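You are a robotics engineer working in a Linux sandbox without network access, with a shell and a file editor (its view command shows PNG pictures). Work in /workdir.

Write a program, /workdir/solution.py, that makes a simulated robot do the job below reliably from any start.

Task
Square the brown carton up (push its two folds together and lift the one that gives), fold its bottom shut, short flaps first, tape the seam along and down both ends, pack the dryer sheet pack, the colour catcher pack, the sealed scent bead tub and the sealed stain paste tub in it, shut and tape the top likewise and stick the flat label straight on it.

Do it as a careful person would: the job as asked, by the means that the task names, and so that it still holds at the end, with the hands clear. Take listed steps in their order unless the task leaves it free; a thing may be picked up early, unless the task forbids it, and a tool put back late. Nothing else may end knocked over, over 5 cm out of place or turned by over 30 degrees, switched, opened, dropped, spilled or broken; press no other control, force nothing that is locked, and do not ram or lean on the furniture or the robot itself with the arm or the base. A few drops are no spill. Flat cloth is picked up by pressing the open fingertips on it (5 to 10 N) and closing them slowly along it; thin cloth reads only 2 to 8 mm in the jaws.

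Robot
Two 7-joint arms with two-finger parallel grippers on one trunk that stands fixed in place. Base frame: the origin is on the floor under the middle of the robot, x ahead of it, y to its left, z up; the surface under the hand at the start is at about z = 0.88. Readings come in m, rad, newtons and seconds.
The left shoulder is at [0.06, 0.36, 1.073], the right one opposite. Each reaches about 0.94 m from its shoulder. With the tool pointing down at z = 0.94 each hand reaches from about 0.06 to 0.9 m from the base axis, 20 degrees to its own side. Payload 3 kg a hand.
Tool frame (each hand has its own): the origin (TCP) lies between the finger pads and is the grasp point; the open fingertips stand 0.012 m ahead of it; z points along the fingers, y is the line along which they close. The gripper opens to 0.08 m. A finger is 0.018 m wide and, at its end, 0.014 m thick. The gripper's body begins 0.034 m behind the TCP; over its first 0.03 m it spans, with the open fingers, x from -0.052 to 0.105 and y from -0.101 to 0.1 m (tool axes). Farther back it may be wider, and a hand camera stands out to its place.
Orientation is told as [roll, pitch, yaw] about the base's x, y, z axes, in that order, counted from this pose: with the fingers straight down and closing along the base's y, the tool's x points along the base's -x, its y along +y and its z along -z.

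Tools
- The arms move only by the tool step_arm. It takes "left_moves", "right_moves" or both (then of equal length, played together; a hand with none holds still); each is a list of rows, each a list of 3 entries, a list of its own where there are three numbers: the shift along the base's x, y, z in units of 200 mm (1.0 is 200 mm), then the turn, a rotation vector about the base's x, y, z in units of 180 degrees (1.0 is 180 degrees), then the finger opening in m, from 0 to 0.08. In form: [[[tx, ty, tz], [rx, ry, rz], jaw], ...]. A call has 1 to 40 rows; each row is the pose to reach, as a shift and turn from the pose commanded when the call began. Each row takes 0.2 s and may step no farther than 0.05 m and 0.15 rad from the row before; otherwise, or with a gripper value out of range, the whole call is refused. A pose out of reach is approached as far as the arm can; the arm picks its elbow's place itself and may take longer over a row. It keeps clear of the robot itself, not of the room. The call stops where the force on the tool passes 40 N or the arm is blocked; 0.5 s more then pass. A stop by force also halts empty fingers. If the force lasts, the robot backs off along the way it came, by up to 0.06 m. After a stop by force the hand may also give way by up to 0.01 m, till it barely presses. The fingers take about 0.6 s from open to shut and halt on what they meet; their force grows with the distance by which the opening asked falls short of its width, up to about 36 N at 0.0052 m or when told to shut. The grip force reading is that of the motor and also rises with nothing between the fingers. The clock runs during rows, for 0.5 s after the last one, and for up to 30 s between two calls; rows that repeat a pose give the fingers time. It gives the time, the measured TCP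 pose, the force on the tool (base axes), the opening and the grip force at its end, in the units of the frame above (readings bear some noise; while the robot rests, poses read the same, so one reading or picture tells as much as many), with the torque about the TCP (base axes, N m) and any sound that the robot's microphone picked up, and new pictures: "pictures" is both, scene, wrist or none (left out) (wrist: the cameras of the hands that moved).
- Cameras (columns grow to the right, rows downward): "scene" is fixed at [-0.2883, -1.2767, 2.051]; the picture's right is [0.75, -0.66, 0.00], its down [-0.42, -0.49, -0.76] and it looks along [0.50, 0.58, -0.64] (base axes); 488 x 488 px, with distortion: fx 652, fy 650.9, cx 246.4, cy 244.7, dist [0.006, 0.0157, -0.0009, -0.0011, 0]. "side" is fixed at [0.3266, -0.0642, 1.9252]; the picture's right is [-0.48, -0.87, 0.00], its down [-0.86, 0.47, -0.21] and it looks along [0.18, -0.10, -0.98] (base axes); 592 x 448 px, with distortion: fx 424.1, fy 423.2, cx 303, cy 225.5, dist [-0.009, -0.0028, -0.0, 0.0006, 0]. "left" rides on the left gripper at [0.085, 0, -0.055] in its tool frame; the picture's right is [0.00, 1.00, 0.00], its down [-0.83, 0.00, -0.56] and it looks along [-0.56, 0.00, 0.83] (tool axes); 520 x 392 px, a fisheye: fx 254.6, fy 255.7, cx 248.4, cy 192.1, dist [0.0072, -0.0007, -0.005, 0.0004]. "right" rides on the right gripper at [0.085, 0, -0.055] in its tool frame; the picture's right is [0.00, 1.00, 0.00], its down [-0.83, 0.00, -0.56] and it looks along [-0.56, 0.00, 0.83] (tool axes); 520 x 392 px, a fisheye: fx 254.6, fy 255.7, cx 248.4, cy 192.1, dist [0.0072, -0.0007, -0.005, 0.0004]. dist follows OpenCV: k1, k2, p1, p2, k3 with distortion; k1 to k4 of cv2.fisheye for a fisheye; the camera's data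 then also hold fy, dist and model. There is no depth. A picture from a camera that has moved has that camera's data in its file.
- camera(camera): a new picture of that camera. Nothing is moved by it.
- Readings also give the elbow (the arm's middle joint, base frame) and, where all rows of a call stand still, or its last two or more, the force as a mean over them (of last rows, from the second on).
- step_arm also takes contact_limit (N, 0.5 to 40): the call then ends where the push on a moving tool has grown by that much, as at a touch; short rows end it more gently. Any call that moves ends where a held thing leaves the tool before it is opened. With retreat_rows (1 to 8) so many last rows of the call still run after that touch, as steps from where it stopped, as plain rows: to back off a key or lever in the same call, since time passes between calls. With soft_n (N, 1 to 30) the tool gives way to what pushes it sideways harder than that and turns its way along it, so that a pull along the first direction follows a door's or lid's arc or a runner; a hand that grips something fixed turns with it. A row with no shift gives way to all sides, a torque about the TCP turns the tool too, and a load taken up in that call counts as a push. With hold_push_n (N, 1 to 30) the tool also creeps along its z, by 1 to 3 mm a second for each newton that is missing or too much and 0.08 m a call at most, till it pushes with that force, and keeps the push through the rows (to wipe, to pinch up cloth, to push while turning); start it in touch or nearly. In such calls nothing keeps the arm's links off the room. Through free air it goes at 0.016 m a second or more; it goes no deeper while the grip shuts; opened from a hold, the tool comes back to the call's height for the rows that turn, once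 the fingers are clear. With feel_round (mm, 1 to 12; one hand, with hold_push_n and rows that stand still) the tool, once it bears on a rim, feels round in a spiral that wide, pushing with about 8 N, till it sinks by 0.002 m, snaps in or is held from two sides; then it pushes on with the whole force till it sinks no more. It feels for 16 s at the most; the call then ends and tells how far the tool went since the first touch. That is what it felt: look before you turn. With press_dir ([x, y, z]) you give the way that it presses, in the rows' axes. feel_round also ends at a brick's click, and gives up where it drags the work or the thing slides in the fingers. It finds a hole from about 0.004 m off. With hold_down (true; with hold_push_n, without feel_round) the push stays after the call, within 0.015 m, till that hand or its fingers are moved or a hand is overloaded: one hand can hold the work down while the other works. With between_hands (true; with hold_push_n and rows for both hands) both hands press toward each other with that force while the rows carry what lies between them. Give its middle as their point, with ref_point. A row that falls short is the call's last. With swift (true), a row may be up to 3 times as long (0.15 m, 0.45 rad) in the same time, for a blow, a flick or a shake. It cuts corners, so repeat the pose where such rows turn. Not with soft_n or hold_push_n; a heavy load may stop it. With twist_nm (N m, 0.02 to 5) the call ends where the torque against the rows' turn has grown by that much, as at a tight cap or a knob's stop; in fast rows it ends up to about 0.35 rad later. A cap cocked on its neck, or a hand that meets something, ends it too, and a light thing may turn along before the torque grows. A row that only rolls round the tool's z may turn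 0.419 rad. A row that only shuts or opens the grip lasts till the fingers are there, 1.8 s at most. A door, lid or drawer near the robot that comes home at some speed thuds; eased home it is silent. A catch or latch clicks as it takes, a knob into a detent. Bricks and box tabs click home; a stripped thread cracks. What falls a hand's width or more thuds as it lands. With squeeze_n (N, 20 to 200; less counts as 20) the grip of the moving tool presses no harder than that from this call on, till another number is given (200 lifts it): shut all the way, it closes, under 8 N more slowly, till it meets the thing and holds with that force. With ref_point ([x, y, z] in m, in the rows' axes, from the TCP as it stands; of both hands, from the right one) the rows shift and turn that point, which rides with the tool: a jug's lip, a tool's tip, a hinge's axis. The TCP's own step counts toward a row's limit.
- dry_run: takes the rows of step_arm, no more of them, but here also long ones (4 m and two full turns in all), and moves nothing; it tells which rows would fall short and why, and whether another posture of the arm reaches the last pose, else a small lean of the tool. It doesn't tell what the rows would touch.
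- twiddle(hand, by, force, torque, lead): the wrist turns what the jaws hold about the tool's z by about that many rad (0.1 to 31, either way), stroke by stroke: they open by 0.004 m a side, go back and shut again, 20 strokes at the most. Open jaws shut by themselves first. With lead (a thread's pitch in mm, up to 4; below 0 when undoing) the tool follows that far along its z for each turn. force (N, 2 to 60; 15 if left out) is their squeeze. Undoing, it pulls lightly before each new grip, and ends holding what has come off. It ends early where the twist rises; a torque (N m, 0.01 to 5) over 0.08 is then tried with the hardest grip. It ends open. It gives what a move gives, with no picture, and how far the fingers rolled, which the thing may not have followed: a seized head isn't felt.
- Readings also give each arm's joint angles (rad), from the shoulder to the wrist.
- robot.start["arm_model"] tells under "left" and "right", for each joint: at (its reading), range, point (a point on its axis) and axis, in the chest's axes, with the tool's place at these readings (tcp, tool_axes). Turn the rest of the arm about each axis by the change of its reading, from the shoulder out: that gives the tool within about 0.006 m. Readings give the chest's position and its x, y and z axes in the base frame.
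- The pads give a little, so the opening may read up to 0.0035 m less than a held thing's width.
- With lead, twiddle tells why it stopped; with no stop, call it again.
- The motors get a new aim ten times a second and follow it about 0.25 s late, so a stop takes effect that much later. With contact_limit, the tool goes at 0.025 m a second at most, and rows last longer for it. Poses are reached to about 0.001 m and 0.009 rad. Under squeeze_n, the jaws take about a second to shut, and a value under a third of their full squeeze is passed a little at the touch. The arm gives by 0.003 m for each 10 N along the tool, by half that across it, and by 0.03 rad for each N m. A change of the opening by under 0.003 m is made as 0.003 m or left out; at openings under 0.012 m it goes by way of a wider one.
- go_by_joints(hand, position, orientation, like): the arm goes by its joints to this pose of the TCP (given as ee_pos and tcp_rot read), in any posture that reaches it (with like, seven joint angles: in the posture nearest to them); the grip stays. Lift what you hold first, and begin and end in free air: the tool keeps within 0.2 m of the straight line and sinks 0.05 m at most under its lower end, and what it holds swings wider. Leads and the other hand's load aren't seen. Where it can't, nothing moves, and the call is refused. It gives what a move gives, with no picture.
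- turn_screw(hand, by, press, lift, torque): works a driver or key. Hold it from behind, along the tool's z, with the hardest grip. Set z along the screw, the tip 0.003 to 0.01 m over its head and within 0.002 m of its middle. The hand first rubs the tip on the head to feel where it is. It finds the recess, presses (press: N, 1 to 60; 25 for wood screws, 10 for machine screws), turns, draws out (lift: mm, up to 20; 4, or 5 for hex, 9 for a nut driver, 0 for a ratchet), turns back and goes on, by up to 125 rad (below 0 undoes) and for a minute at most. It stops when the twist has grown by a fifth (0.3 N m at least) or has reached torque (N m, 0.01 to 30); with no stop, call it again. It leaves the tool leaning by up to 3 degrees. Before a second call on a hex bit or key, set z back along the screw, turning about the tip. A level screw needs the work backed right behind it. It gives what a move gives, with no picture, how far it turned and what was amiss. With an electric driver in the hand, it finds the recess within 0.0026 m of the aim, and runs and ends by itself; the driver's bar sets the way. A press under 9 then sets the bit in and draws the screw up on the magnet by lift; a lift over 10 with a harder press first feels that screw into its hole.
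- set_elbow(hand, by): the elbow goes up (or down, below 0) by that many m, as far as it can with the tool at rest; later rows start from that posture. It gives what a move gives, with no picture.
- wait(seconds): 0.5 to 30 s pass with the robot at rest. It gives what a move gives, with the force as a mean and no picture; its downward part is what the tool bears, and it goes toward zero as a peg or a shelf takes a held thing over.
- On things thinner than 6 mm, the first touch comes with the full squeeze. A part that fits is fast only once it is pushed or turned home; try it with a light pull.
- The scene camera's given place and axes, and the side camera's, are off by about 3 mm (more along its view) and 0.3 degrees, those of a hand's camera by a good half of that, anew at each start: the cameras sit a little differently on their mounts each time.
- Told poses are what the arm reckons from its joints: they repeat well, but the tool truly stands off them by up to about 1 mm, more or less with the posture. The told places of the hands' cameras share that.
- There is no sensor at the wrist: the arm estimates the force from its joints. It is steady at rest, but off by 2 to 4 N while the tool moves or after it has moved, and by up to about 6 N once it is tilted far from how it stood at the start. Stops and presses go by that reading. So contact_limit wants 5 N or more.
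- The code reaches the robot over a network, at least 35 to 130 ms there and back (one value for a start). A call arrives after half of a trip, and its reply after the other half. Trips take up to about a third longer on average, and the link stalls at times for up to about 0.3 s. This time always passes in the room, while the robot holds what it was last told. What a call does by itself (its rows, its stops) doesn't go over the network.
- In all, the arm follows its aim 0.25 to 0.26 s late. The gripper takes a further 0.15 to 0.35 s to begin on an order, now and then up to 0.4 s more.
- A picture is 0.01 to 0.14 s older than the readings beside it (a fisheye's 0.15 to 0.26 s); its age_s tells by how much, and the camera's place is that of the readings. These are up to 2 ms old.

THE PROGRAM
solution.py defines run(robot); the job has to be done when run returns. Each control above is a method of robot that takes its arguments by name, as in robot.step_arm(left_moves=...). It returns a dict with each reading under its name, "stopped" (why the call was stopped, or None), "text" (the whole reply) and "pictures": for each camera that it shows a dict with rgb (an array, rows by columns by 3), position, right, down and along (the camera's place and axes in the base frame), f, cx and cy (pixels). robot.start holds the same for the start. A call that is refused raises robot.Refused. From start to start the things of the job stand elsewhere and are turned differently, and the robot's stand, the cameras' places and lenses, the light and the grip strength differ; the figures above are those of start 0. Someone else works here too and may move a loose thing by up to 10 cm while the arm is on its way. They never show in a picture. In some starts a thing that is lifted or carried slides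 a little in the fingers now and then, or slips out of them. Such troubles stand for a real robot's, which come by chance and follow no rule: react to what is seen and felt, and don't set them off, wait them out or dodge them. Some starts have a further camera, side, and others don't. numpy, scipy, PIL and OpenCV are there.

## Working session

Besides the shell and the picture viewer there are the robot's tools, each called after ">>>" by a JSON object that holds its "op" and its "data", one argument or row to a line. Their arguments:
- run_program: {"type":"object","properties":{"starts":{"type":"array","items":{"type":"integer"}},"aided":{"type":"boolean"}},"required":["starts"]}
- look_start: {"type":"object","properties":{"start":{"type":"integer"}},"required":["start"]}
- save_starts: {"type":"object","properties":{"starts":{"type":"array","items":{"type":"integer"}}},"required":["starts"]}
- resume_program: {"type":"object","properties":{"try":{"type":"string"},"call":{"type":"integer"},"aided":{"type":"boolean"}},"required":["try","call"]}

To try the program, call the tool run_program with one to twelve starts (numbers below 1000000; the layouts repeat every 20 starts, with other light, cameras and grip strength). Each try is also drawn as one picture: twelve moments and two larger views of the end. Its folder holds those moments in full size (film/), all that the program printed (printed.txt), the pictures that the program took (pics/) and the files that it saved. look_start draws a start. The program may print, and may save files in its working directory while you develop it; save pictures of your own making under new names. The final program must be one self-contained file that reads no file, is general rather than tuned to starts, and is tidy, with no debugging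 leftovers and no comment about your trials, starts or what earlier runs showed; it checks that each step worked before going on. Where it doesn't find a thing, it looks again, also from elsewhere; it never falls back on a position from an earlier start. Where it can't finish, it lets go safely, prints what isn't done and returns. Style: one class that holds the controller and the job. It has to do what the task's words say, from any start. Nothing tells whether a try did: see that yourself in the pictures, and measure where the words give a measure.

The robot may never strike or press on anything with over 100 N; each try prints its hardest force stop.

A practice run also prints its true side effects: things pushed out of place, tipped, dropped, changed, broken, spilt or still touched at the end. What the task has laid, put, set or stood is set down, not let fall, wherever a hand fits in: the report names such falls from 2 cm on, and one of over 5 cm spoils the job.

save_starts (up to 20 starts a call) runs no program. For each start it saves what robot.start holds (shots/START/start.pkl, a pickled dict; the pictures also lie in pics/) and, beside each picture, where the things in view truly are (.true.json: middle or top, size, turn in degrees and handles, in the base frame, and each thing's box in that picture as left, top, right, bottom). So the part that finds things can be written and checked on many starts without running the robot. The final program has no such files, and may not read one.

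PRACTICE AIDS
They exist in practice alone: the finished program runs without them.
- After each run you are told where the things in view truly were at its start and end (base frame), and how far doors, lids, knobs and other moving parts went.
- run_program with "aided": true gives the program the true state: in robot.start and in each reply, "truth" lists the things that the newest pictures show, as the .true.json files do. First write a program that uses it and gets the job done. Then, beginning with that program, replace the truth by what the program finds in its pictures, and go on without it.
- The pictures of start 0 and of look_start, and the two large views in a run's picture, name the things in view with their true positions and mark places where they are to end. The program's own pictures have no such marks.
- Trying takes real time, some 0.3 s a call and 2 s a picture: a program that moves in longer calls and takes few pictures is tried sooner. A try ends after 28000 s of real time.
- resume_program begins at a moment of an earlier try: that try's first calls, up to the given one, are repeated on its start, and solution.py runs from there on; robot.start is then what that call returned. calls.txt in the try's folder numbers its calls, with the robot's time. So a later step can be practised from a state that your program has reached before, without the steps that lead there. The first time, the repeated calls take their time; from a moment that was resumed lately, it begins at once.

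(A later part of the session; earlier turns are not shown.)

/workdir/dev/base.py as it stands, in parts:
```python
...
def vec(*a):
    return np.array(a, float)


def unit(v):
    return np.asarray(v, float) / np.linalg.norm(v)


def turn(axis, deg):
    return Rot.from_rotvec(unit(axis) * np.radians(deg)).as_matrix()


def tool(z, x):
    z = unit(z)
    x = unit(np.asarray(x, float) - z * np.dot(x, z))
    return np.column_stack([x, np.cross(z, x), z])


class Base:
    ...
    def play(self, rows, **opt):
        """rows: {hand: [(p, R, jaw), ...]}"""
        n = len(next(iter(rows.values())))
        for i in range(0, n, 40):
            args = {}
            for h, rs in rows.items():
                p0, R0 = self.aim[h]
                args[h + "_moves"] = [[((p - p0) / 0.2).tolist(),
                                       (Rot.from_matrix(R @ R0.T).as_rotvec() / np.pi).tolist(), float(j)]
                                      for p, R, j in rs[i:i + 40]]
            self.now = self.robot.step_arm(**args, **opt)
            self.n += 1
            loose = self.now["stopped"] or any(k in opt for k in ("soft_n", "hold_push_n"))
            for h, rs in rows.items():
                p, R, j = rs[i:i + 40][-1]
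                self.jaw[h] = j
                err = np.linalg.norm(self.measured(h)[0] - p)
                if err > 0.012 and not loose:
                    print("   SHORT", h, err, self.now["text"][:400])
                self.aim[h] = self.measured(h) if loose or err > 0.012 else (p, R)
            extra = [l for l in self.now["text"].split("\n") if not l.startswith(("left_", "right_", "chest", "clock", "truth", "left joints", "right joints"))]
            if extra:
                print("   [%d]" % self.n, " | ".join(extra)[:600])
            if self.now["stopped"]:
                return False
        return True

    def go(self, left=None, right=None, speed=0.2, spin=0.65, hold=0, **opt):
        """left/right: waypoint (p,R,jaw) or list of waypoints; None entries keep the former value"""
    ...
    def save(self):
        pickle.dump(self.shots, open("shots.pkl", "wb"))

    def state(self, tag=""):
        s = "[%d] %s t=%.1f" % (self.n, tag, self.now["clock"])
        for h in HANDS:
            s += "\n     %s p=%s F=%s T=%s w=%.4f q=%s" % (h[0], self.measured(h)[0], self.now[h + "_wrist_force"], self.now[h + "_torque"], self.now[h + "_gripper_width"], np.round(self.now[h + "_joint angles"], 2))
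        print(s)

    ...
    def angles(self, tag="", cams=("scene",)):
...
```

View /workdir/v/m.png

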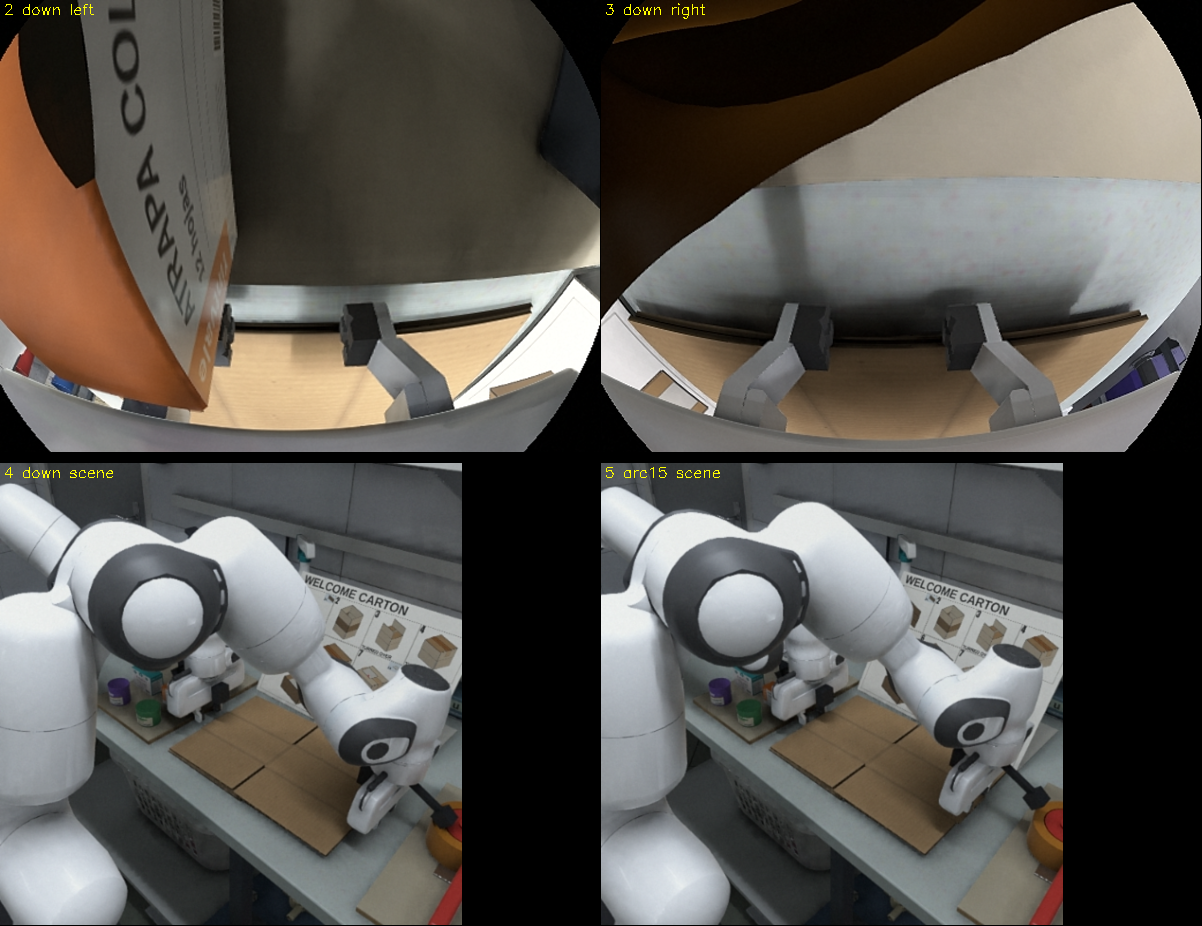

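```bash
cd /workdir; sed -i 's/"left joints", "right joints")/"left joints", "right joints", "stops so far")/' dev/base.py; cat > dev/e2.py <<'E'

def run(robot):
    c = Base(robot)
    T = {t["name"]: t for t in robot.start["truth"]}
    b = T["brown carton"]
    u = turn(Z, b["yaw"]) @ X      # towards the right fold
    w = np.cross(Z, u)             # towards the top flaps
    O = vec(*b["centre"][:2], 0.88) - 0.105 * u
    P = O + 0.21 * u
    try:
        RL = turn(w, -25) @ tool(-Z, u)
        RR = turn(w, 10) @ tool(-Z, -u)
        c.go(left=(O - 0.025 * u + 0.12 * Z, RL, 0.04), right=(P + 0.21 * u + 0.12 * Z, RR, 0.04))
        c.go(left=(O - 0.022 * u + 0.04 * Z, RL), right=(P + 0.203 * u + 0.04 * Z, RR))
        c.go(left=(O - 0.022 * u + 0.017 * Z,), right=(P + 0.203 * u + 0.015 * Z,), contact_limit=10)
        c.state("down")
        c.go(left=(O - 0.012 * u + 0.017 * Z,), right=(P + 0.183 * u + 0.015 * Z,), contact_limit=8, speed=0.01)
        c.state("touch")
        r = np.dot(c.aim["right"][0] - P, u) - 0.185
        print(r)
        for a0, a1 in ((2, 15), (15, 30), (30, 45), (45, 52)):
            c.go(right=[(P + (0.185 * np.cos(np.radians(a)) + r - 0.002) * u + (0.185 * np.sin(np.radians(a)) + 0.008 - 0.012*min(1,a/30)) * Z,) for a in np.arange(a0 + 1, a1 + 0.1, 2)])
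            c.angles("arc%d" % a1)
        p = c.aim["right"][0]
        c.go(right=(p + 0.03 * u,))
        c.angles("rel")
        c.go(right=(p + 0.1 * u,))
        c.angles("rel")
    finally:
        c.save()
E
cat dev/base.py dev/e2.py > solution.py
```

```text
(no output)
```

>>> {"op": "run_program", "data": {
  "starts": [11],
  "aided": true
}}

```text
start 11: the program ran to its end; ended at 17 s after 16 calls; force stops 0; side effects: welcome catcher is still touched; picture: runs/005_start11/film.png
truly, at the start (base frame, m): brown carton middle [0.553, -0.233, 0.882], turned -89.0 degrees; dryer sheet pack middle [0.52, 0.075, 0.917], turned -90.0 degrees; brown carton inside top [0.513, -0.234, 0.976], turned -89.0 degrees; colour catcher pack middle [0.52, -0.035, 0.915], turned -90.0 degrees; sealed scent bead tub middle [0.44, 0.075, 0.916], turned -90.0 degrees; sealed stain paste tub middle [0.44, -0.035, 0.912], turned -90.0 degrees; flat label middle [0.64, 0.02, 0.967], turned -90.0 degrees; label feeder middle [0.666, 0.02, 0.929], turned -90.0 degrees; supplies work board middle [0.565, 0.02, 0.886], turned -90.0 degrees; brown carton back bottom flap middle [0.464, -0.42, 0.892], turned to 0.0 degrees (shut 90.0, open 0.0); brown carton back wall middle [0.557, -0.418, 0.892], turned to 178.0 degrees (shut 90.0, open 0.0); brown carton right bottom flap middle [0.469, -0.433, 0.885], turned to -0.0 degrees (shut 90.0, open 0.0); brown carton right wall middle [0.557, -0.431, 0.885], turned to 2.0 degrees (shut 90.0, open 0.0); brown carton back top flap middle [0.65, -0.416, 0.892], turned to 0.0 degrees (shut 90.0, open 0.0); brown carton right top flap middle [0.646, -0.429, 0.885], turned to -0.0 degrees (shut 90.0,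 open 0.0); brown carton front bottom flap middle [0.46, -0.235, 0.882], turned to 0.0 degrees (shut 90.0, open 0.0)
truly, at the end (base frame, m): brown carton middle [0.553, -0.233, 0.882], turned -89.0 degrees; dryer sheet pack middle [0.52, 0.075, 0.917], turned -90.0 degrees; brown carton inside top [0.513, -0.234, 0.976], turned -89.0 degrees; colour catcher pack middle [0.52, -0.035, 0.915], turned -90.0 degrees; sealed scent bead tub middle [0.44, 0.075, 0.916], turned -90.0 degrees; sealed stain paste tub middle [0.44, -0.035, 0.912], turned -90.0 degrees; flat label middle [0.64, 0.02, 0.967], turned -90.0 degrees; brown carton left wall middle [0.553, -0.22, 0.889], turned to 2.0 degrees (shut 90.0, open 0.0); supplies work board middle [0.565, 0.02, 0.886], turned -90.0 degrees; brown carton left top flap middle [0.641, -0.218, 0.889], turned to 0.0 degrees (shut 90.0, open 0.0); brown carton left bottom flap middle [0.464, -0.222, 0.889], turned to 0.0 degrees (shut 90.0, open 0.0); red tape gun middle [0.549, -0.68, 0.921], turned 4.0 degrees; brown carton front top flap middle [0.646, -0.231, 0.882], turned to 0.0 degrees (shut 90.0, open 0.0); brown carton front bottom flap middle [0.461, -0.235, 0.882], turned to 0.0 degrees (shut 90.0, open 0.0); label feeder middle [0.666, 0.02, 0.929], turned -90.0 degrees; tape gun work board middle [0.556, -0.68, 0.886], turned -86.0 degrees
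truly, parts that move: brown carton back bottom flap turns from 90 (shut) to 0 (open) degrees: 0 at the start, 0 to 0 on the way, 0 at the end; brown carton back wall turns from 90 (shut) to 0 (open) degrees: 178 at the start, 178 to 178 on the way, 178 at the end; brown carton right bottom flap turns from 90 (shut) to 0 (open) degrees: -0 at the start, -0 to -0 on the way, -0 at the end; brown carton right wall turns from 90 (shut) to 0 (open) degrees: 2 at the start, 2 to 2 on the way, 2 at the end; brown carton back top flap turns from 90 (shut) to 0 (open) degrees: 0 at the start, 0 to 0 on the way, 0 at the end; brown carton right top flap turns from 90 (shut) to 0 (open) degrees: -0 at the start, -0 to -0 on the way, -0 at the end; brown carton front bottom flap turns from 90 (shut) to 0 (open) degrees: 0 at the start, 0 to 0 on the way, 0 at the end; brown carton left wall turns from 90 (shut) to 0 (open) degrees: 2 at the start, 2 to 2 on the way, 2 at the end
   [3] stopped in row 1 (left hand): the force on the tool changed by as much as was asked; the commanded pose now lies on the row's line, as far along as the tool got
[3] down t=5.6
     l p=[ 0.551  -0.1064  0.9182] F=[-0.6, 1.4, 2.3] T=[-0.02, 0.17, 0.13] w=0.0400 q=[0.59 0.47 0.15 1.92 0.51 0.52 1.89]
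     r p=[ 0.5579 -0.5413  0.9129] F=[-0.2, -1.2, 0.5] T=[0.12, -0.01, -0.05] w=0.0400 q=[-0.29  0.21 -0.1   2.23  0.26  0.79  0.98]
   [4] stopped in row 5 (left hand): the force on the tool changed by as much as was asked; the commanded pose now lies on the row's line, as far along as the tool got
[4] touch t=7.2
     l p=[ 0.5514 -0.1065  0.9179] F=[0.6, 1.0, 2.0] T=[0.01, 0.25, 0.08] w=0.0400 q=[0.59 0.48 0.15 1.91 0.5  0.52 1.89]
     r p=[ 0.5583 -0.5364  0.9092] F=[-1.4, -1.7, -0.9] T=[0.21, -0.15, -0.04] w=0.0400 q=[-0.28  0.21 -0.09  2.24  0.26  0.78  0.98]
0.013446288464566691
[6] arc15 [0.553, -0.233, 0.882] -89.0 0 {'bw': 178.0, 'lw': 2.0, 'rBf': -0.0, 'ltf': 0.0, 'lBf': 0.0, 'bBf': 0.0, 'btf': 0.0} F [0.9, 0.5, 2.9] [0.0, -0.5, -0.5]
[8] arc30 [0.553, -0.233, 0.882] -89.0 0 {'rw': 2.0, 'lw': 2.0, 'bw': 178.0, 'rBf': -0.0, 'ltf': 0.0, 'lBf': 0.0, 'bBf': 0.0, 'btf': 0.0} F [1.3, -0.2, 2.2] [1.5, -2.8, -0.7]
[10] arc45 [0.553, -0.233, 0.882] -89.0 0 {'lw': 2.0, 'bw': 178.0, 'rw': 2.0, 'ltf': 0.0, 'lBf': 0.0, 'rBf': -0.0, 'rtf': -0.0, 'bBf': 0.0} F [0.5, 0.0, 3.6] [0.1, -0.7, -0.2]
[12] arc52 [0.553, -0.233, 0.882] -89.0 0 {'lw': 2.0, 'bw': 178.0, 'rw': 2.0, 'ltf': 0.0, 'lBf': 0.0, 'ftf': 0.0, 'fBf': 0.0, 'bBf': 0.0} F [0.4, 0.2, 2.7] [1.2, -0.8, 0.2]
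[14] rel [0.553, -0.233, 0.882] -89.0 0 {'lw': 2.0, 'ltf': 0.0, 'lBf': 0.0, 'bw': 178.0, 'rw': 2.0, 'ftf': 0.0, 'fBf': 0.0} F [0.1, 1.6, 3.1] [0.8, -1.1, -1.3]
[16] rel [0.553, -0.233, 0.882] -89.0 0 {'lw': 2.0, 'ltf': 0.0, 'lBf': 0.0, 'ftf': 0.0, 'fBf': 0.0} F [0.1, 1.2, 3.0] [0.7, -0.9, 1.0]
```

```bash
cd /workdir; sed -i 's/turn(w, -25)/turn(w, -8)/; s/((2, 15), (15, 30), (30, 45), (45, 52))/((2, 12), (12, 24), (24, 36))/; s/O - 0.022 \* u/O - 0.018 * u/g; s/0.017 \* Z/0.015 * Z/g' dev/e2.py; cat dev/base.py dev/e2.py > solution.py
cat > ortho.py <<'E'
import numpy as np,cv2,pickle
def project(pic,P):
    d=np.asarray(P,float)-pic['position']
    x,y,z=d@pic['right'],d@pic['down'],d@pic['along']
    k=pic['dist']
    if pic['model']=='fisheye':
        r=np.hypot(x,y)+1e-12; t=np.arctan2(r,z)
        s=t*(1+k[0]*t**2+k[1]*t**4+k[2]*t**6+k[3]*t**8)/r
        a,b=x*s,y*s
    else:
        a,b=x/z,y/z; r2=a*a+b*b; s=1+k[0]*r2+k[1]*r2*r2+k[4]*r2**3
        a,b=a*s+2*k[2]*a*b+k[3]*(r2+2*a*a),b*s+k[2]*(r2+2*b*b)+2*k[3]*a*b
    return np.stack([pic['f']*a+pic['cx'],pic['fy']*b+pic['cy']],-1)
def ortho(pic,x0,x1,y0,y1,z,res):
    xs=np.arange(x1,x0,-res); ys=np.arange(y1,y0,-res)
    Xg,Yg=np.meshgrid(xs,ys,indexing='ij')
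    uv=project(pic,np.stack([Xg,Yg,np.full_like(Xg,z)],-1)).astype(np.float32)
    return cv2.remap(np.ascontiguousarray(pic['rgb'][:,:,::-1]),uv[...,0],uv[...,1],cv2.INTER_CUBIC)
E
python3 -c "
from ortho import *
S=pickle.load(open('runs/002_start0/shots.pkl','rb'))
ims=[ortho(S[i][2],0.62,0.78,-0.76,-0.60,0.945,0.0003) for i in (4,5,8)]
for im in ims:
    for k in range(0,17):
        p=int(round(k*0.01/0.0003)); col=(0,255,255) if k%5==0 else (90,90,90)
        for j in range(17): cv2.circle(im,(p,int(round(j*0.01/0.0003))),1,(0,255,255),-1)
cv2.imwrite('v/m.png',np.clip(np.hstack(ims).astype(float)**0.7*6.5,0,255).astype(np.uint8))
"
```

```text
(no output)
```

>>> {"op": "run_program", "data": {
  "starts": [12],
  "aided": true
}}

```text
start 12: the program ran to its end; ended at 16 s after 14 calls; force stops 0; side effects: none; picture: runs/006_start12/film.png
truly, at the start (base frame, m): brown carton middle [0.588, -0.122, 0.882], turned -88.0 degrees; dryer sheet pack middle [0.563, 0.227, 0.917], turned -90.0 degrees; brown carton inside top [0.549, -0.124, 0.976], turned -88.0 degrees; colour catcher pack middle [0.564, 0.117, 0.915], turned -90.0 degrees; sealed scent bead tub middle [0.483, 0.227, 0.916], turned -90.0 degrees; sealed stain paste tub middle [0.484, 0.117, 0.912], turned -90.0 degrees; flat label middle [0.683, 0.173, 0.967], turned -90.0 degrees; brown carton left wall middle [0.588, -0.11, 0.889], turned to 2.0 degrees (shut 90.0, open 0.0); brown carton left top flap middle [0.677, -0.107, 0.889], turned to 0.0 degrees (shut 90.0, open 0.0); brown carton front top flap middle [0.681, -0.119, 0.882], turned to 0.0 degrees (shut 90.0, open 0.0); brown carton back wall middle [0.594, -0.307, 0.892], turned to 178.0 degrees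 (shut 90.0, open 0.0); brown carton back top flap middle [0.687, -0.304, 0.892], turned to 0.0 degrees (shut 90.0, open 0.0); brown carton left bottom flap middle [0.499, -0.112, 0.889], turned to 0.0 degrees (shut 90.0, open 0.0); supplies work board middle [0.608, 0.173, 0.886], turned -90.0 degrees; brown carton right wall middle [0.595, -0.32, 0.885], turned to 2.0 degrees (shut 90.0, open 0.0); label feeder middle [0.709, 0.173, 0.929], turned -90.0 degrees
truly, at the end (base frame, m): brown carton middle [0.588, -0.122, 0.882], turned -88.0 degrees; dryer sheet pack middle [0.563, 0.227, 0.917], turned -90.0 degrees; brown carton inside top [0.549, -0.123, 0.976], turned -88.0 degrees; colour catcher pack middle [0.564, 0.117, 0.915], turned -90.0 degrees; sealed scent bead tub middle [0.483, 0.227, 0.916], turned -90.0 degrees; sealed stain paste tub middle [0.484, 0.117, 0.912], turned -90.0 degrees; flat label middle [0.683, 0.173, 0.967], turned -90.0 degrees; red tape gun middle [0.589, -0.533, 0.921], turned -6.0 degrees; tape gun work board middle [0.596, -0.534, 0.886], turned -96.0 degrees; brown carton left wall middle [0.588, -0.11, 0.889], turned to 2.0 degrees (shut 90.0, open 0.0); brown carton left bottom flap middle [0.499, -0.112, 0.889], turned to 0.0 degrees (shut 90.0, open 0.0); brown carton left top flap middle [0.677, -0.107, 0.889], turned to 0.0 degrees (shut 90.0, open 0.0); brown carton front bottom flap middle [0.496, -0.125, 0.882], turned to 0.0 degrees (shut 90.0, open 0.0); brown carton front top flap middle [0.681, -0.119, 0.882], turned to 0.0 degrees (shut 90.0, open 0.0); supplies work board middle [0.608, 0.173, 0.886], turned -90.0 degrees; brown carton right wall middle [0.595, -0.32, 0.885], turned to 2.0 degrees (shut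 90.0, open 0.0)
truly, parts that move: brown carton left wall turns from 90 (shut) to 0 (open) degrees: 2 at the start, 2 to 2 on the way, 2 at the end; brown carton left top flap turns from 90 (shut) to 0 (open) degrees: 0 at the start, 0 to 0 on the way, 0 at the end; brown carton front top flap turns from 90 (shut) to 0 (open) degrees: 0 at the start, 0 to 0 on the way, 0 at the end; brown carton back wall turns from 90 (shut) to 0 (open) degrees: 178 at the start, 178 to 178 on the way, 178 at the end; brown carton back top flap turns from 90 (shut) to 0 (open) degrees: 0 at the start, 0 to 0 on the way, 0 at the end; brown carton left bottom flap turns from 90 (shut) to 0 (open) degrees: 0 at the start, 0 to 0 on the way, 0 at the end; brown carton right wall turns from 90 (shut) to 0 (open) degrees: 2 at the start, 2 to 2 on the way, 2 at the end; brown carton right top flap turns from 90 (shut) to 0 (open) degrees: -0 at the start, -0 to -0 on the way, -0 at the end
   [3] stopped in row 1 (right hand): the force on the tool changed by as much as was asked; the commanded pose now lies on the row's line, as far along as the tool got
[3] down t=5.9
     l p=[0.5836 0.0009 0.9092] F=[-0.2, -0.4, 0.1] T=[0.11, -0.13, -0.09] w=0.0399 q=[ 0.61  0.42 -0.03  1.95  0.19  0.7   2.05]
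     r p=[ 0.5991 -0.4295  0.9102] F=[-0.4, -0.3, 0.6] T=[0.04, 0.01, 0.0] w=0.0399 q=[-0.02  0.24 -0.15  2.21  0.3   0.76  1.15]
   [4] stopped in row 9 (right hand): the force on the tool changed by as much as was asked; the commanded pose now lies on the row's line, as far along as the tool got
[4] touch t=8.4
     l p=[ 0.5837 -0.0027  0.9024] F=[-0.4, 0.8, 1.0] T=[-0.04, -0.09, 0.01] w=0.0399 q=[ 0.61  0.44 -0.03  1.94  0.2   0.69  2.05]
     r p=[ 0.5991 -0.4208  0.9072] F=[0.0, 0.9, 4.3] T=[-0.31, 0.1, 0.07] w=0.0399 q=[ 0.    0.24 -0.14  2.22  0.28  0.73  1.18]
0.009005363526703614
[6] arc12 [0.588, -0.122, 0.882] -88.0 0 {'lw': 2.0, 'bw': 178.0, 'rBf': -0.0, 'lBf': 0.0, 'ltf': 0.0, 'btf': 0.0, 'bBf': 0.0} F [-0.2, 0.8, 1.1] [-0.9, -0.2, -1.9]
[8] arc24 [0.588, -0.122, 0.882] -88.0 0 {'rw': 2.0, 'lw': 2.0, 'bw': 178.0, 'rBf': -0.0, 'lBf': 0.0, 'ltf': 0.0, 'bBf': 0.0} F [-0.2, 0.8, 1.5] [0.0, -1.3, -0.4]
[10] arc36 [0.588, -0.122, 0.882] -88.0 0 {'lw': 2.0, 'rw': 2.0, 'bw': 178.0, 'lBf': 0.0, 'ltf': 0.0, 'rBf': -0.0, 'rtf': -0.0, 'bBf': 0.0, 'btf': 0.0} F [0.0, 0.6, 1.1] [-0.2, -0.9, -0.7]
[12] rel [0.588, -0.122, 0.882] -88.0 0 {'lw': 2.0, 'rw': 2.0, 'lBf': 0.0, 'ltf': 0.0, 'bw': 178.0, 'fBf': 0.0, 'ftf': 0.0} F [0.2, 0.7, 1.1] [0.1, 0.1, -0.3]
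[14] rel [0.588, -0.122, 0.882] -88.0 0 {'lw': 2.0, 'lBf': 0.0, 'ltf': 0.0, 'fBf': 0.0, 'ftf': 0.0, 'rw': 2.0} F [0.8, 0.2, 1.0] [-0.5, -0.6, -0.2]
```

View /workdir/v/m.png

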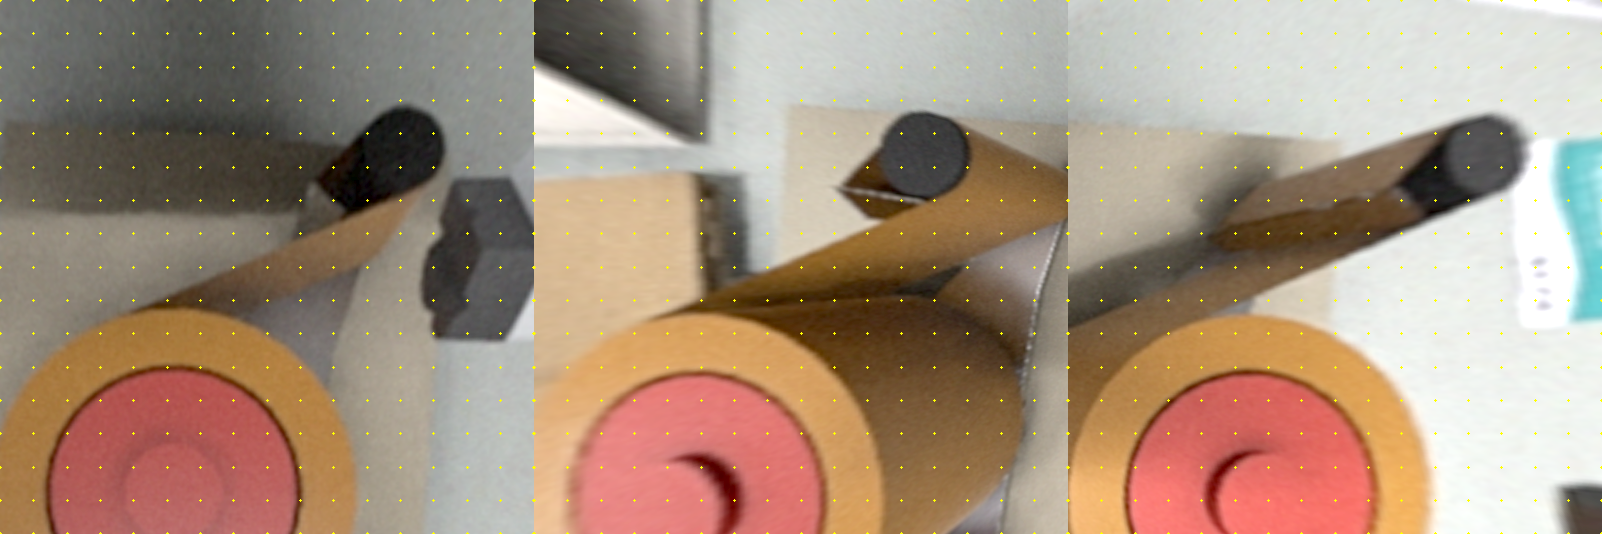

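```bash
cd /workdir; cat > dev/e2.py <<'E'

def run(robot):
    c = Base(robot)
    T = {t["name"]: t for t in robot.start["truth"]}
    b = T["brown carton"]
    u = turn(Z, b["yaw"]) @ X      # towards the right fold
    w = np.cross(Z, u)             # towards the top flaps
    O = vec(*b["centre"][:2], 0.88) - 0.105 * u
    P = O + 0.21 * u
    try:
        RL = turn(w, 16) @ tool(-Z, u)
        RR = turn(w, 0) @ tool(-Z, -u)
        c.go(left=(O - 0.02 * u + 0.12 * Z, RL, 0.04), right=(P + 0.225 * u + 0.12 * Z, RR, 0.04))
        c.go(left=(O - 0.016 * u + 0.04 * Z, RL), right=(P + 0.225 * u + 0.04 * Z, RR))
        c.go(left=(O - 0.016 * u + 0.016 * Z,), right=(P + 0.225 * u + 0.014 * Z,), contact_limit=10)
        c.state("down")
        O = O + 0.024 * u
        P = P + 0.024 * u
        c.go(left=[(O - 0.010 * u + 0.016 * Z,), (O - 0.010 * u + 0.014 * Z, tool(-Z, u))], contact_limit=10)
        c.angles("shoved")
        c.go(right=(P + 0.183 * u + 0.014 * Z,), contact_limit=7, speed=0.01)
        c.state("touch")
        r = np.dot(c.aim["right"][0] - P, u) - 0.185
        print(r)
        for a0, a1 in ((2, 10), (10, 20), (20, 29)):
            c.go(right=[(P + (0.185 * np.cos(np.radians(a)) + r - 0.002) * u + (0.185 * np.sin(np.radians(a)) + 0.008 - 0.012*min(1,a/30)) * Z,) for a in np.arange(a0 + 1, a1 + 0.1, 2)])
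            c.angles("arc%d" % a1)
        p = c.aim["right"][0]
        c.go(right=(p + 0.012 * u,))
        c.angles("rel")
    finally:
        c.save()
E
cat dev/base.py dev/e2.py > solution.py
```

```text
(no output)
```

>>> {"op": "run_program", "data": {
  "starts": [11],
  "aided": true
}}

```text
start 11: the program ran to its end; ended at 19 s after 14 calls; force stops 0; side effects: welcome right is still touched; welcome left is still touched; picture: runs/007_start11/film.png
truly, at the start (base frame, m): brown carton middle [0.553, -0.233, 0.882], turned -89.0 degrees; dryer sheet pack middle [0.52, 0.075, 0.917], turned -90.0 degrees; brown carton inside top [0.513, -0.234, 0.976], turned -89.0 degrees; colour catcher pack middle [0.52, -0.035, 0.915], turned -90.0 degrees; sealed scent bead tub middle [0.44, 0.075, 0.916], turned -90.0 degrees; sealed stain paste tub middle [0.44, -0.035, 0.912], turned -90.0 degrees; flat label middle [0.64, 0.02, 0.967], turned -90.0 degrees; label feeder middle [0.666, 0.02, 0.929], turned -90.0 degrees; supplies work board middle [0.565, 0.02, 0.886], turned -90.0 degrees; brown carton back bottom flap middle [0.464, -0.42, 0.892], turned to 0.0 degrees (shut 90.0, open 0.0); brown carton back wall middle [0.557, -0.418, 0.892], turned to 178.0 degrees (shut 90.0, open 0.0); brown carton right bottom flap middle [0.469, -0.433, 0.885], turned to -0.0 degrees (shut 90.0, open 0.0); brown carton right wall middle [0.557, -0.431, 0.885], turned to 2.0 degrees (shut 90.0, open 0.0); brown carton back top flap middle [0.65, -0.416, 0.892], turned to 0.0 degrees (shut 90.0, open 0.0); brown carton right top flap middle [0.646, -0.429, 0.885], turned to -0.0 degrees (shut 90.0, open 0.0); brown carton front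 bottom flap middle [0.46, -0.235, 0.882], turned to 0.0 degrees (shut 90.0, open 0.0)
truly, at the end (base frame, m): brown carton middle [0.556, -0.248, 0.9], turned -89.0 degrees; dryer sheet pack middle [0.52, 0.075, 0.917], turned -90.0 degrees; brown carton inside top [0.516, -0.232, 0.993], turned -89.0 degrees; colour catcher pack middle [0.52, -0.035, 0.915], turned -90.0 degrees; sealed scent bead tub middle [0.44, 0.075, 0.916], turned -90.0 degrees; sealed stain paste tub middle [0.44, -0.035, 0.912], turned -90.0 degrees; flat label middle [0.64, 0.02, 0.967], turned -90.0 degrees; brown carton left wall middle [0.555, -0.235, 0.905], turned to 2.1 degrees (shut 90.0, open 0.0); brown carton back wall middle [0.558, -0.428, 0.944], turned to 177.9 degrees (shut 90.0, open 0.0); brown carton left bottom flap middle [0.467, -0.236, 0.905], turned to 0.0 degrees (shut 90.0, open 0.0); brown carton left top flap middle [0.644, -0.234, 0.905], turned to 0.0 degrees (shut 90.0, open 0.0); brown carton right bottom flap middle [0.47, -0.443, 0.939], turned to -0.0 degrees (shut 90.0, open 0.0); red tape gun middle [0.549, -0.68, 0.921], turned 4.0 degrees; brown carton front bottom flap middle [0.463, -0.25, 0.9], turned to 0.0 degrees (shut 90.0, open 0.0); brown carton front top flap middle [0.648, -0.247, 0.9], turned to 0.0 degrees (shut 90.0, open 0.0); brown carton back bottom flap middle [0.465, -0.43, 0.944], turned to 0.0 degrees (shut 90.0, open 0.0)
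truly, parts that move: brown carton back bottom flap turns from 90 (shut) to 0 (open) degrees: 0 at the start, 0 to 0 on the way, 0 at the end; brown carton back wall turns from 90 (shut) to 0 (open) degrees: 178 at the start, 177.9 to 178 on the way, 177.9 at the end; brown carton right bottom flap turns from 90 (shut) to 0 (open) degrees: -0 at the start, -0 to -0 on the way, -0 at the end; brown carton right wall turns from 90 (shut) to 0 (open) degrees: 2 at the start, 2 to 2 on the way, 2 at the end; brown carton back top flap turns from 90 (shut) to 0 (open) degrees: 0 at the start, 0 to 0 on the way, 0 at the end; brown carton right top flap turns from 90 (shut) to 0 (open) degrees: -0 at the start, -0 to -0 on the way, -0 at the end; brown carton front bottom flap turns from 90 (shut) to 0 (open) degrees: 0 at the start, 0 to 0 on the way, 0 at the end; brown carton left wall turns from 90 (shut) to 0 (open) degrees: 2 at the start, 2 to 2.1 on the way, 2.1 at the end
[3] down t=8.5
     l p=[ 0.5506 -0.1125  0.8962] F=[-1.3, -0.2, 1.5] T=[-0.12, -0.27, 0.08] w=0.0400 q=[ 1.49  1.   -0.97  1.41  0.59  1.3   2.08]
     r p=[ 0.5588 -0.5627  0.8932] F=[0.6, -1.2, -0.3] T=[0.24, 0.15, -0.03] w=0.0400 q=[-0.32  0.24 -0.07  2.26  0.02  0.64  1.15]
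[5] shoved [0.553, -0.257, 0.882] -89.0 0 {'lw': 2.0, 'bw': 178.0, 'lBf': 0.0, 'ltf': 0.0, 'rBf': -0.0, 'fBf': 0.0, 'ftf': 0.0} F [-1.7, 0.6, 1.7] [0.0, -2.5, 0.6]
   [6] stopped in row 9 (right hand): the force on the tool changed by as much as was asked; the commanded pose now lies on the row's line, as far along as the tool got
[6] touch t=13.7
     l p=[ 0.5521 -0.1394  0.8945] F=[-2.3, -0.2, 1.9] T=[-0.07, -0.16, -0.02] w=0.0400 q=[ 1.55  1.02 -1.05  1.51  0.92  1.17  1.92]
     r p=[ 0.5577 -0.5514  0.8938] F=[0.1, -1.0, -1.5] T=[-0.01, 0.07, -0.04] w=0.0400 q=[-0.3   0.23 -0.06  2.28  0.02  0.63  1.18]
0.004433532448050198
[8] arc10 [0.555, -0.251, 0.886] -89.0 2 {'lw': 2.0, 'bw': 178.0, 'lBf': 0.0, 'ltf': 0.0, 'rBf': -0.0, 'fBf': 0.0, 'bBf': 0.0} F [-2.5, 3.7, 1.1] [-2.3, -6.5, -1.1]
[10] arc20 [0.556, -0.249, 0.894] -89.0 7 {'lw': 2.0, 'bw': 178.0, 'lBf': 0.0, 'ltf': 0.0, 'rBf': -0.0, 'fBf': 0.0, 'ftf': 0.0} F [-3.6, 8.5, 1.4] [1.2, -12.9, 0.1]
[12] arc29 [0.556, -0.243, 0.901] -90.0 11 {'lw': 2.1, 'bw': 178.0, 'lBf': 0.0, 'ltf': 0.0, 'rBf': -0.0, 'fBf': 0.0, 'ftf': 0.0, 'bBf': 0.0, 'btf': 0.0} F [-4.4, 18.9, 2.6] [-0.1, -23.6, 2.6]
[14] rel [0.556, -0.248, 0.9] -89.0 10 {'lw': 2.1, 'bw': 177.9, 'lBf': 0.0, 'ltf': 0.0, 'rBf': -0.0, 'fBf': 0.0, 'ftf': 0.0, 'bBf': 0.0} F [-1.5, 9.9, 1.9] [0.5, -8.3, -0.2]
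```

```bash
cd /workdir; cat > dev/e3.py <<'E'

def run(robot):
    c = Base(robot)
    try:
        d = unit(c.aim["left"][0] - c.aim["right"][0])
        for k in range(12):
            ok = c.go(right=(c.aim["right"][0] + 0.0015 * d,))
            c.angles("push%d" % k)
            if not ok: break
        c.state()
    finally:
        c.save()
E
cat dev/base.py dev/e3.py > solution.py
```

```text
(no output)
```

>>> {"op": "resume_program", "data": {
  "try": "007_start11",
  "call": 10,
  "aided": true
}}

```text
start 11: the program ran to its end; ended at 28 s after 24 calls; force stops 0; side effects: welcome right is still touched; welcome left is still touched; picture: runs/008_start11/film.png
truly, at the start (base frame, m): brown carton middle [0.553, -0.233, 0.882], turned -89.0 degrees; dryer sheet pack middle [0.52, 0.075, 0.917], turned -90.0 degrees; brown carton inside top [0.513, -0.234, 0.976], turned -89.0 degrees; colour catcher pack middle [0.52, -0.035, 0.915], turned -90.0 degrees; sealed scent bead tub middle [0.44, 0.075, 0.916], turned -90.0 degrees; sealed stain paste tub middle [0.44, -0.035, 0.912], turned -90.0 degrees; flat label middle [0.64, 0.02, 0.967], turned -90.0 degrees; label feeder middle [0.666, 0.02, 0.929], turned -90.0 degrees; supplies work board middle [0.565, 0.02, 0.886], turned -90.0 degrees; brown carton back bottom flap middle [0.464, -0.42, 0.892], turned to 0.0 degrees (shut 90.0, open 0.0); brown carton back wall middle [0.557, -0.418, 0.892], turned to 178.0 degrees (shut 90.0, open 0.0); brown carton right bottom flap middle [0.469, -0.433, 0.885], turned to -0.0 degrees (shut 90.0, open 0.0); brown carton right wall middle [0.557, -0.431, 0.885], turned to 2.0 degrees (shut 90.0, open 0.0); brown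 carton back top flap middle [0.65, -0.416, 0.892], turned to 0.0 degrees (shut 90.0, open 0.0); brown carton right top flap middle [0.646, -0.429, 0.885], turned to -0.0 degrees (shut 90.0, open 0.0); brown carton front bottom flap middle [0.46, -0.235, 0.882], turned to 0.0 degrees (shut 90.0, open 0.0)
truly, at the end (base frame, m): brown carton middle [0.558, -0.243, 0.882], turned -89.0 degrees; dryer sheet pack middle [0.52, 0.075, 0.917], turned -90.0 degrees; brown carton inside top [0.518, -0.243, 0.976], turned -89.0 degrees; colour catcher pack middle [0.52, -0.035, 0.915], turned -90.0 degrees; sealed scent bead tub middle [0.44, 0.075, 0.916], turned -90.0 degrees; sealed stain paste tub middle [0.44, -0.035, 0.912], turned -90.0 degrees; flat label middle [0.64, 0.02, 0.967], turned -90.0 degrees; brown carton left wall middle [0.557, -0.225, 0.915], turned to 18.4 degrees (shut 90.0, open 0.0); brown carton back wall middle [0.559, -0.418, 0.944], turned to 161.7 degrees (shut 90.0, open 0.0); brown carton left bottom flap middle [0.469, -0.226, 0.915], turned to -0.0 degrees (shut 90.0, open 0.0); brown carton left top flap middle [0.646, -0.224, 0.915], turned to -0.0 degrees (shut 90.0, open 0.0); brown carton right bottom flap middle [0.471, -0.437, 0.911], turned to -0.0 degrees (shut 90.0, open 0.0); red tape gun middle [0.549, -0.68, 0.921], turned 4.0 degrees; brown carton back bottom flap middle [0.467, -0.419, 0.944], turned to 0.0 degrees (shut 90.0, open 0.0); brown carton front bottom flap middle [0.465, -0.244, 0.882], turned to 0.0 degrees (shut 90.0, open 0.0); brown carton front top flap middle [0.65, -0.242, 0.882], turned to 0.0 degrees (shut 90.0, open 0.0)
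truly, parts that move: brown carton back bottom flap turns from 90 (shut) to 0 (open) degrees: 0 at the start, 0 to 0 on the way, 0 at the end; brown carton back wall turns from 90 (shut) to 0 (open) degrees: 178 at the start, 161.6 to 178 on the way, 161.7 at the end; brown carton right bottom flap turns from 90 (shut) to 0 (open) degrees: -0 at the start, -0 to -0 on the way, -0 at the end; brown carton right wall turns from 90 (shut) to 0 (open) degrees: 2 at the start, 2 to 2 on the way, 2 at the end; brown carton back top flap turns from 90 (shut) to 0 (open) degrees: 0 at the start, 0 to 0 on the way, 0 at the end; brown carton right top flap turns from 90 (shut) to 0 (open) degrees: -0 at the start, -0 to -0 on the way, -0 at the end; brown carton front bottom flap turns from 90 (shut) to 0 (open) degrees: 0 at the start, 0 to 0 on the way, 0 at the end; brown carton left wall turns from 90 (shut) to 0 (open) degrees: 2 at the start, 2 to 18.4 on the way, 18.4 at the end
[2] push0 [0.556, -0.248, 0.894] -89.0 7 {'lw': 2.0, 'bw': 178.0, 'lBf': 0.0, 'ltf': 0.0, 'rBf': -0.0, 'fBf': 0.0, 'ftf': 0.0, 'bBf': 0.0} F [-3.7, 10.5, 1.8] [1.3, -15.6, 0.7]
[4] push1 [0.556, -0.247, 0.894] -89.0 7 {'lw': 2.0, 'bw': 178.0, 'lBf': 0.0, 'ltf': 0.0, 'rBf': -0.0, 'fBf': 0.0, 'ftf': 0.0, 'bBf': 0.0} F [-3.3, 11.5, 2.1] [-0.2, -16.7, 0.8]
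[6] push2 [0.556, -0.247, 0.894] -89.0 7 {'lw': 2.0, 'bw': 178.0, 'lBf': 0.0, 'ltf': 0.0, 'rBf': -0.0, 'fBf': 0.0, 'ftf': 0.0, 'bBf': 0.0} F [-4.0, 12.2, 2.6] [0.0, -18.3, 0.5]
[8] push3 [0.556, -0.246, 0.894] -89.0 7 {'lw': 2.0, 'bw': 178.0, 'lBf': 0.0, 'ltf': 0.0, 'rBf': -0.0, 'fBf': 0.0, 'ftf': 0.0, 'bBf': 0.0} F [-3.5, 14.2, 2.3] [1.8, -20.4, 1.3]
[10] push4 [0.557, -0.247, 0.882] -89.0 0 {'lw': 17.1, 'bw': 162.9, 'lBf': -0.0, 'ltf': -0.0, 'rBf': -0.0, 'bBf': 0.0, 'fBf': 0.0, 'ftf': 0.0} F [-2.2, 15.1, 2.5] [0.0, -16.1, 2.0]
[12] push5 [0.557, -0.247, 0.882] -89.0 0 {'lw': 18.0, 'bw': 162.1, 'lBf': -0.0, 'ltf': -0.0, 'rBf': -0.0, 'bBf': 0.0, 'fBf': 0.0, 'ftf': 0.0} F [-2.4, 14.5, 2.6] [1.4, -16.8, 1.9]
[14] push6 [0.557, -0.246, 0.882] -89.0 0 {'lw': 18.0, 'bw': 162.0, 'lBf': -0.0, 'ltf': -0.0, 'rBf': -0.0, 'bBf': 0.0, 'fBf': 0.0, 'ftf': 0.0} F [-2.0, 15.3, 2.8] [1.4, -20.5, 2.6]
[16] push7 [0.557, -0.246, 0.882] -89.0 0 {'lw': 18.1, 'bw': 161.9, 'lBf': -0.0, 'ltf': -0.0, 'rBf': -0.0, 'bBf': 0.0, 'fBf': 0.0, 'ftf': 0.0} F [-1.9, 16.9, 3.0] [0.9, -21.3, 3.9]
[18] push8 [0.557, -0.245, 0.882] -89.0 0 {'lw': 18.3, 'bw': 161.7, 'lBf': -0.0, 'ltf': -0.0, 'rBf': -0.0, 'bBf': 0.0, 'fBf': 0.0, 'ftf': 0.0} F [-2.1, 17.9, 2.8] [1.4, -22.4, 4.0]
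[20] push9 [0.557, -0.244, 0.882] -89.0 0 {'lw': 18.3, 'bw': 161.7, 'lBf': -0.0, 'ltf': -0.0, 'rBf': -0.0, 'bBf': 0.0, 'fBf': 0.0, 'ftf': 0.0} F [-2.0, 19.6, 3.2] [1.2, -25.4, 5.6]
[22] push10 [0.557, -0.244, 0.882] -89.0 0 {'lw': 18.4, 'bw': 161.6, 'lBf': -0.0, 'ltf': -0.0, 'rBf': -0.0, 'bBf': 0.0, 'fBf': 0.0, 'ftf': 0.0} F [-2.1, 20.3, 3.1] [0.9, -27.3, 6.2]
[24] push11 [0.558, -0.243, 0.882] -89.0 0 {'lw': 18.4, 'bw': 161.7, 'lBf': -0.0, 'ltf': -0.0, 'rBf': -0.0, 'bBf': 0.0, 'fBf': 0.0, 'ftf': 0.0} F [-1.9, 22.5, 4.1] [2.0, -30.5, 7.2]
[24]  t=27.4
     l p=[ 0.5556 -0.1292  0.8945] F=[-1.9, 22.5, 4.1] T=[0.28, -0.31, -0.21] w=0.0400 q=[ 1.55  1.01 -1.06  1.52  0.91  1.17  1.91]
     r p=[ 0.559  -0.5329  0.9427] F=[2.0, -30.5, 7.2] T=[0.28, 0.3, 0.06] w=0.0400 q=[-0.27  0.12 -0.06  2.28  0.    0.73  1.23]
```

```bash
cd /workdir; cat > dev/e3.py <<'E'

def run(robot):
    c = Base(robot)
    c.jaw = {"left": 0.04, "right": 0.04}
    try:
        u = turn(Z, -89) @ X; w = np.cross(Z, u)
        O = vec(0.557, -0.247, 0.88) - 0.105 * u
        def pose(a):
            s = np.clip((a - 17) / 25, 0, 1) * 0.08
            t = np.clip(a - 26, 0, 70)
            r = np.radians(a)
            Os = O + s * u
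            RL = turn(w, -t) @ tool(-Z, u)
            h = max(0.002 + 0.018 * np.sin(np.radians(t)), 0.006 + 0.061 * np.sin(np.radians(t)) - 0.046 * np.cos(np.radians(t)))
            tip = Os + h * Z + (max(0, h - 0.004) / np.tan(r) - 0.003) * u
            L = (tip - RL @ vec(0.009, 0, 0.012), RL)
            RR = turn(w, np.clip(a - 70, 0, 40)) @ tool(-Z, -u)
            tip = Os + (0.21 + 0.185 * np.cos(r) + 0.002) * u + (0.003 + 0.185 * np.sin(r)) * Z
            return L, (tip - RR @ vec(0.009, 0, -0.004), RR)
        for a0, a1 in ((17, 30), (30, 45), (45, 60)):
            ps = [pose(a) for a in np.linspace(a0, a1, 6)[1:]]
            c.go(left=[p[0] for p in ps], right=[p[1] for p in ps], speed=0.06)
            c.angles("arc%d" % a1)
        c.go(right=(c.aim["right"][0] + 0.03 * u - 0.015 * Z,), speed=0.04)
        c.angles("rel")
        c.go(right=(c.aim["right"][0] + 0.03 * u - 0.025 * Z,), speed=0.04)
        c.angles("rel")
        c.now = robot.wait(seconds=5)
        c.angles("rel")
        c.state()
    finally:
        c.save()
E
cat dev/base.py dev/e3.py > solution.py; tail -26 runs/008*/calls.txt | head -14
```

```text
9 16.7 s step_arm
10 16.8 s camera
11 17.6 s step_arm
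12 17.7 s camera
13 18.5 s step_arm
14 18.6 s camera
15 19.4 s step_arm
16 19.5 s camera
17 20.3 s step_arm
18 20.4 s camera
19 21.2 s step_arm
20 21.3 s camera
21 22.1 s step_arm
22 22.1 s camera
```

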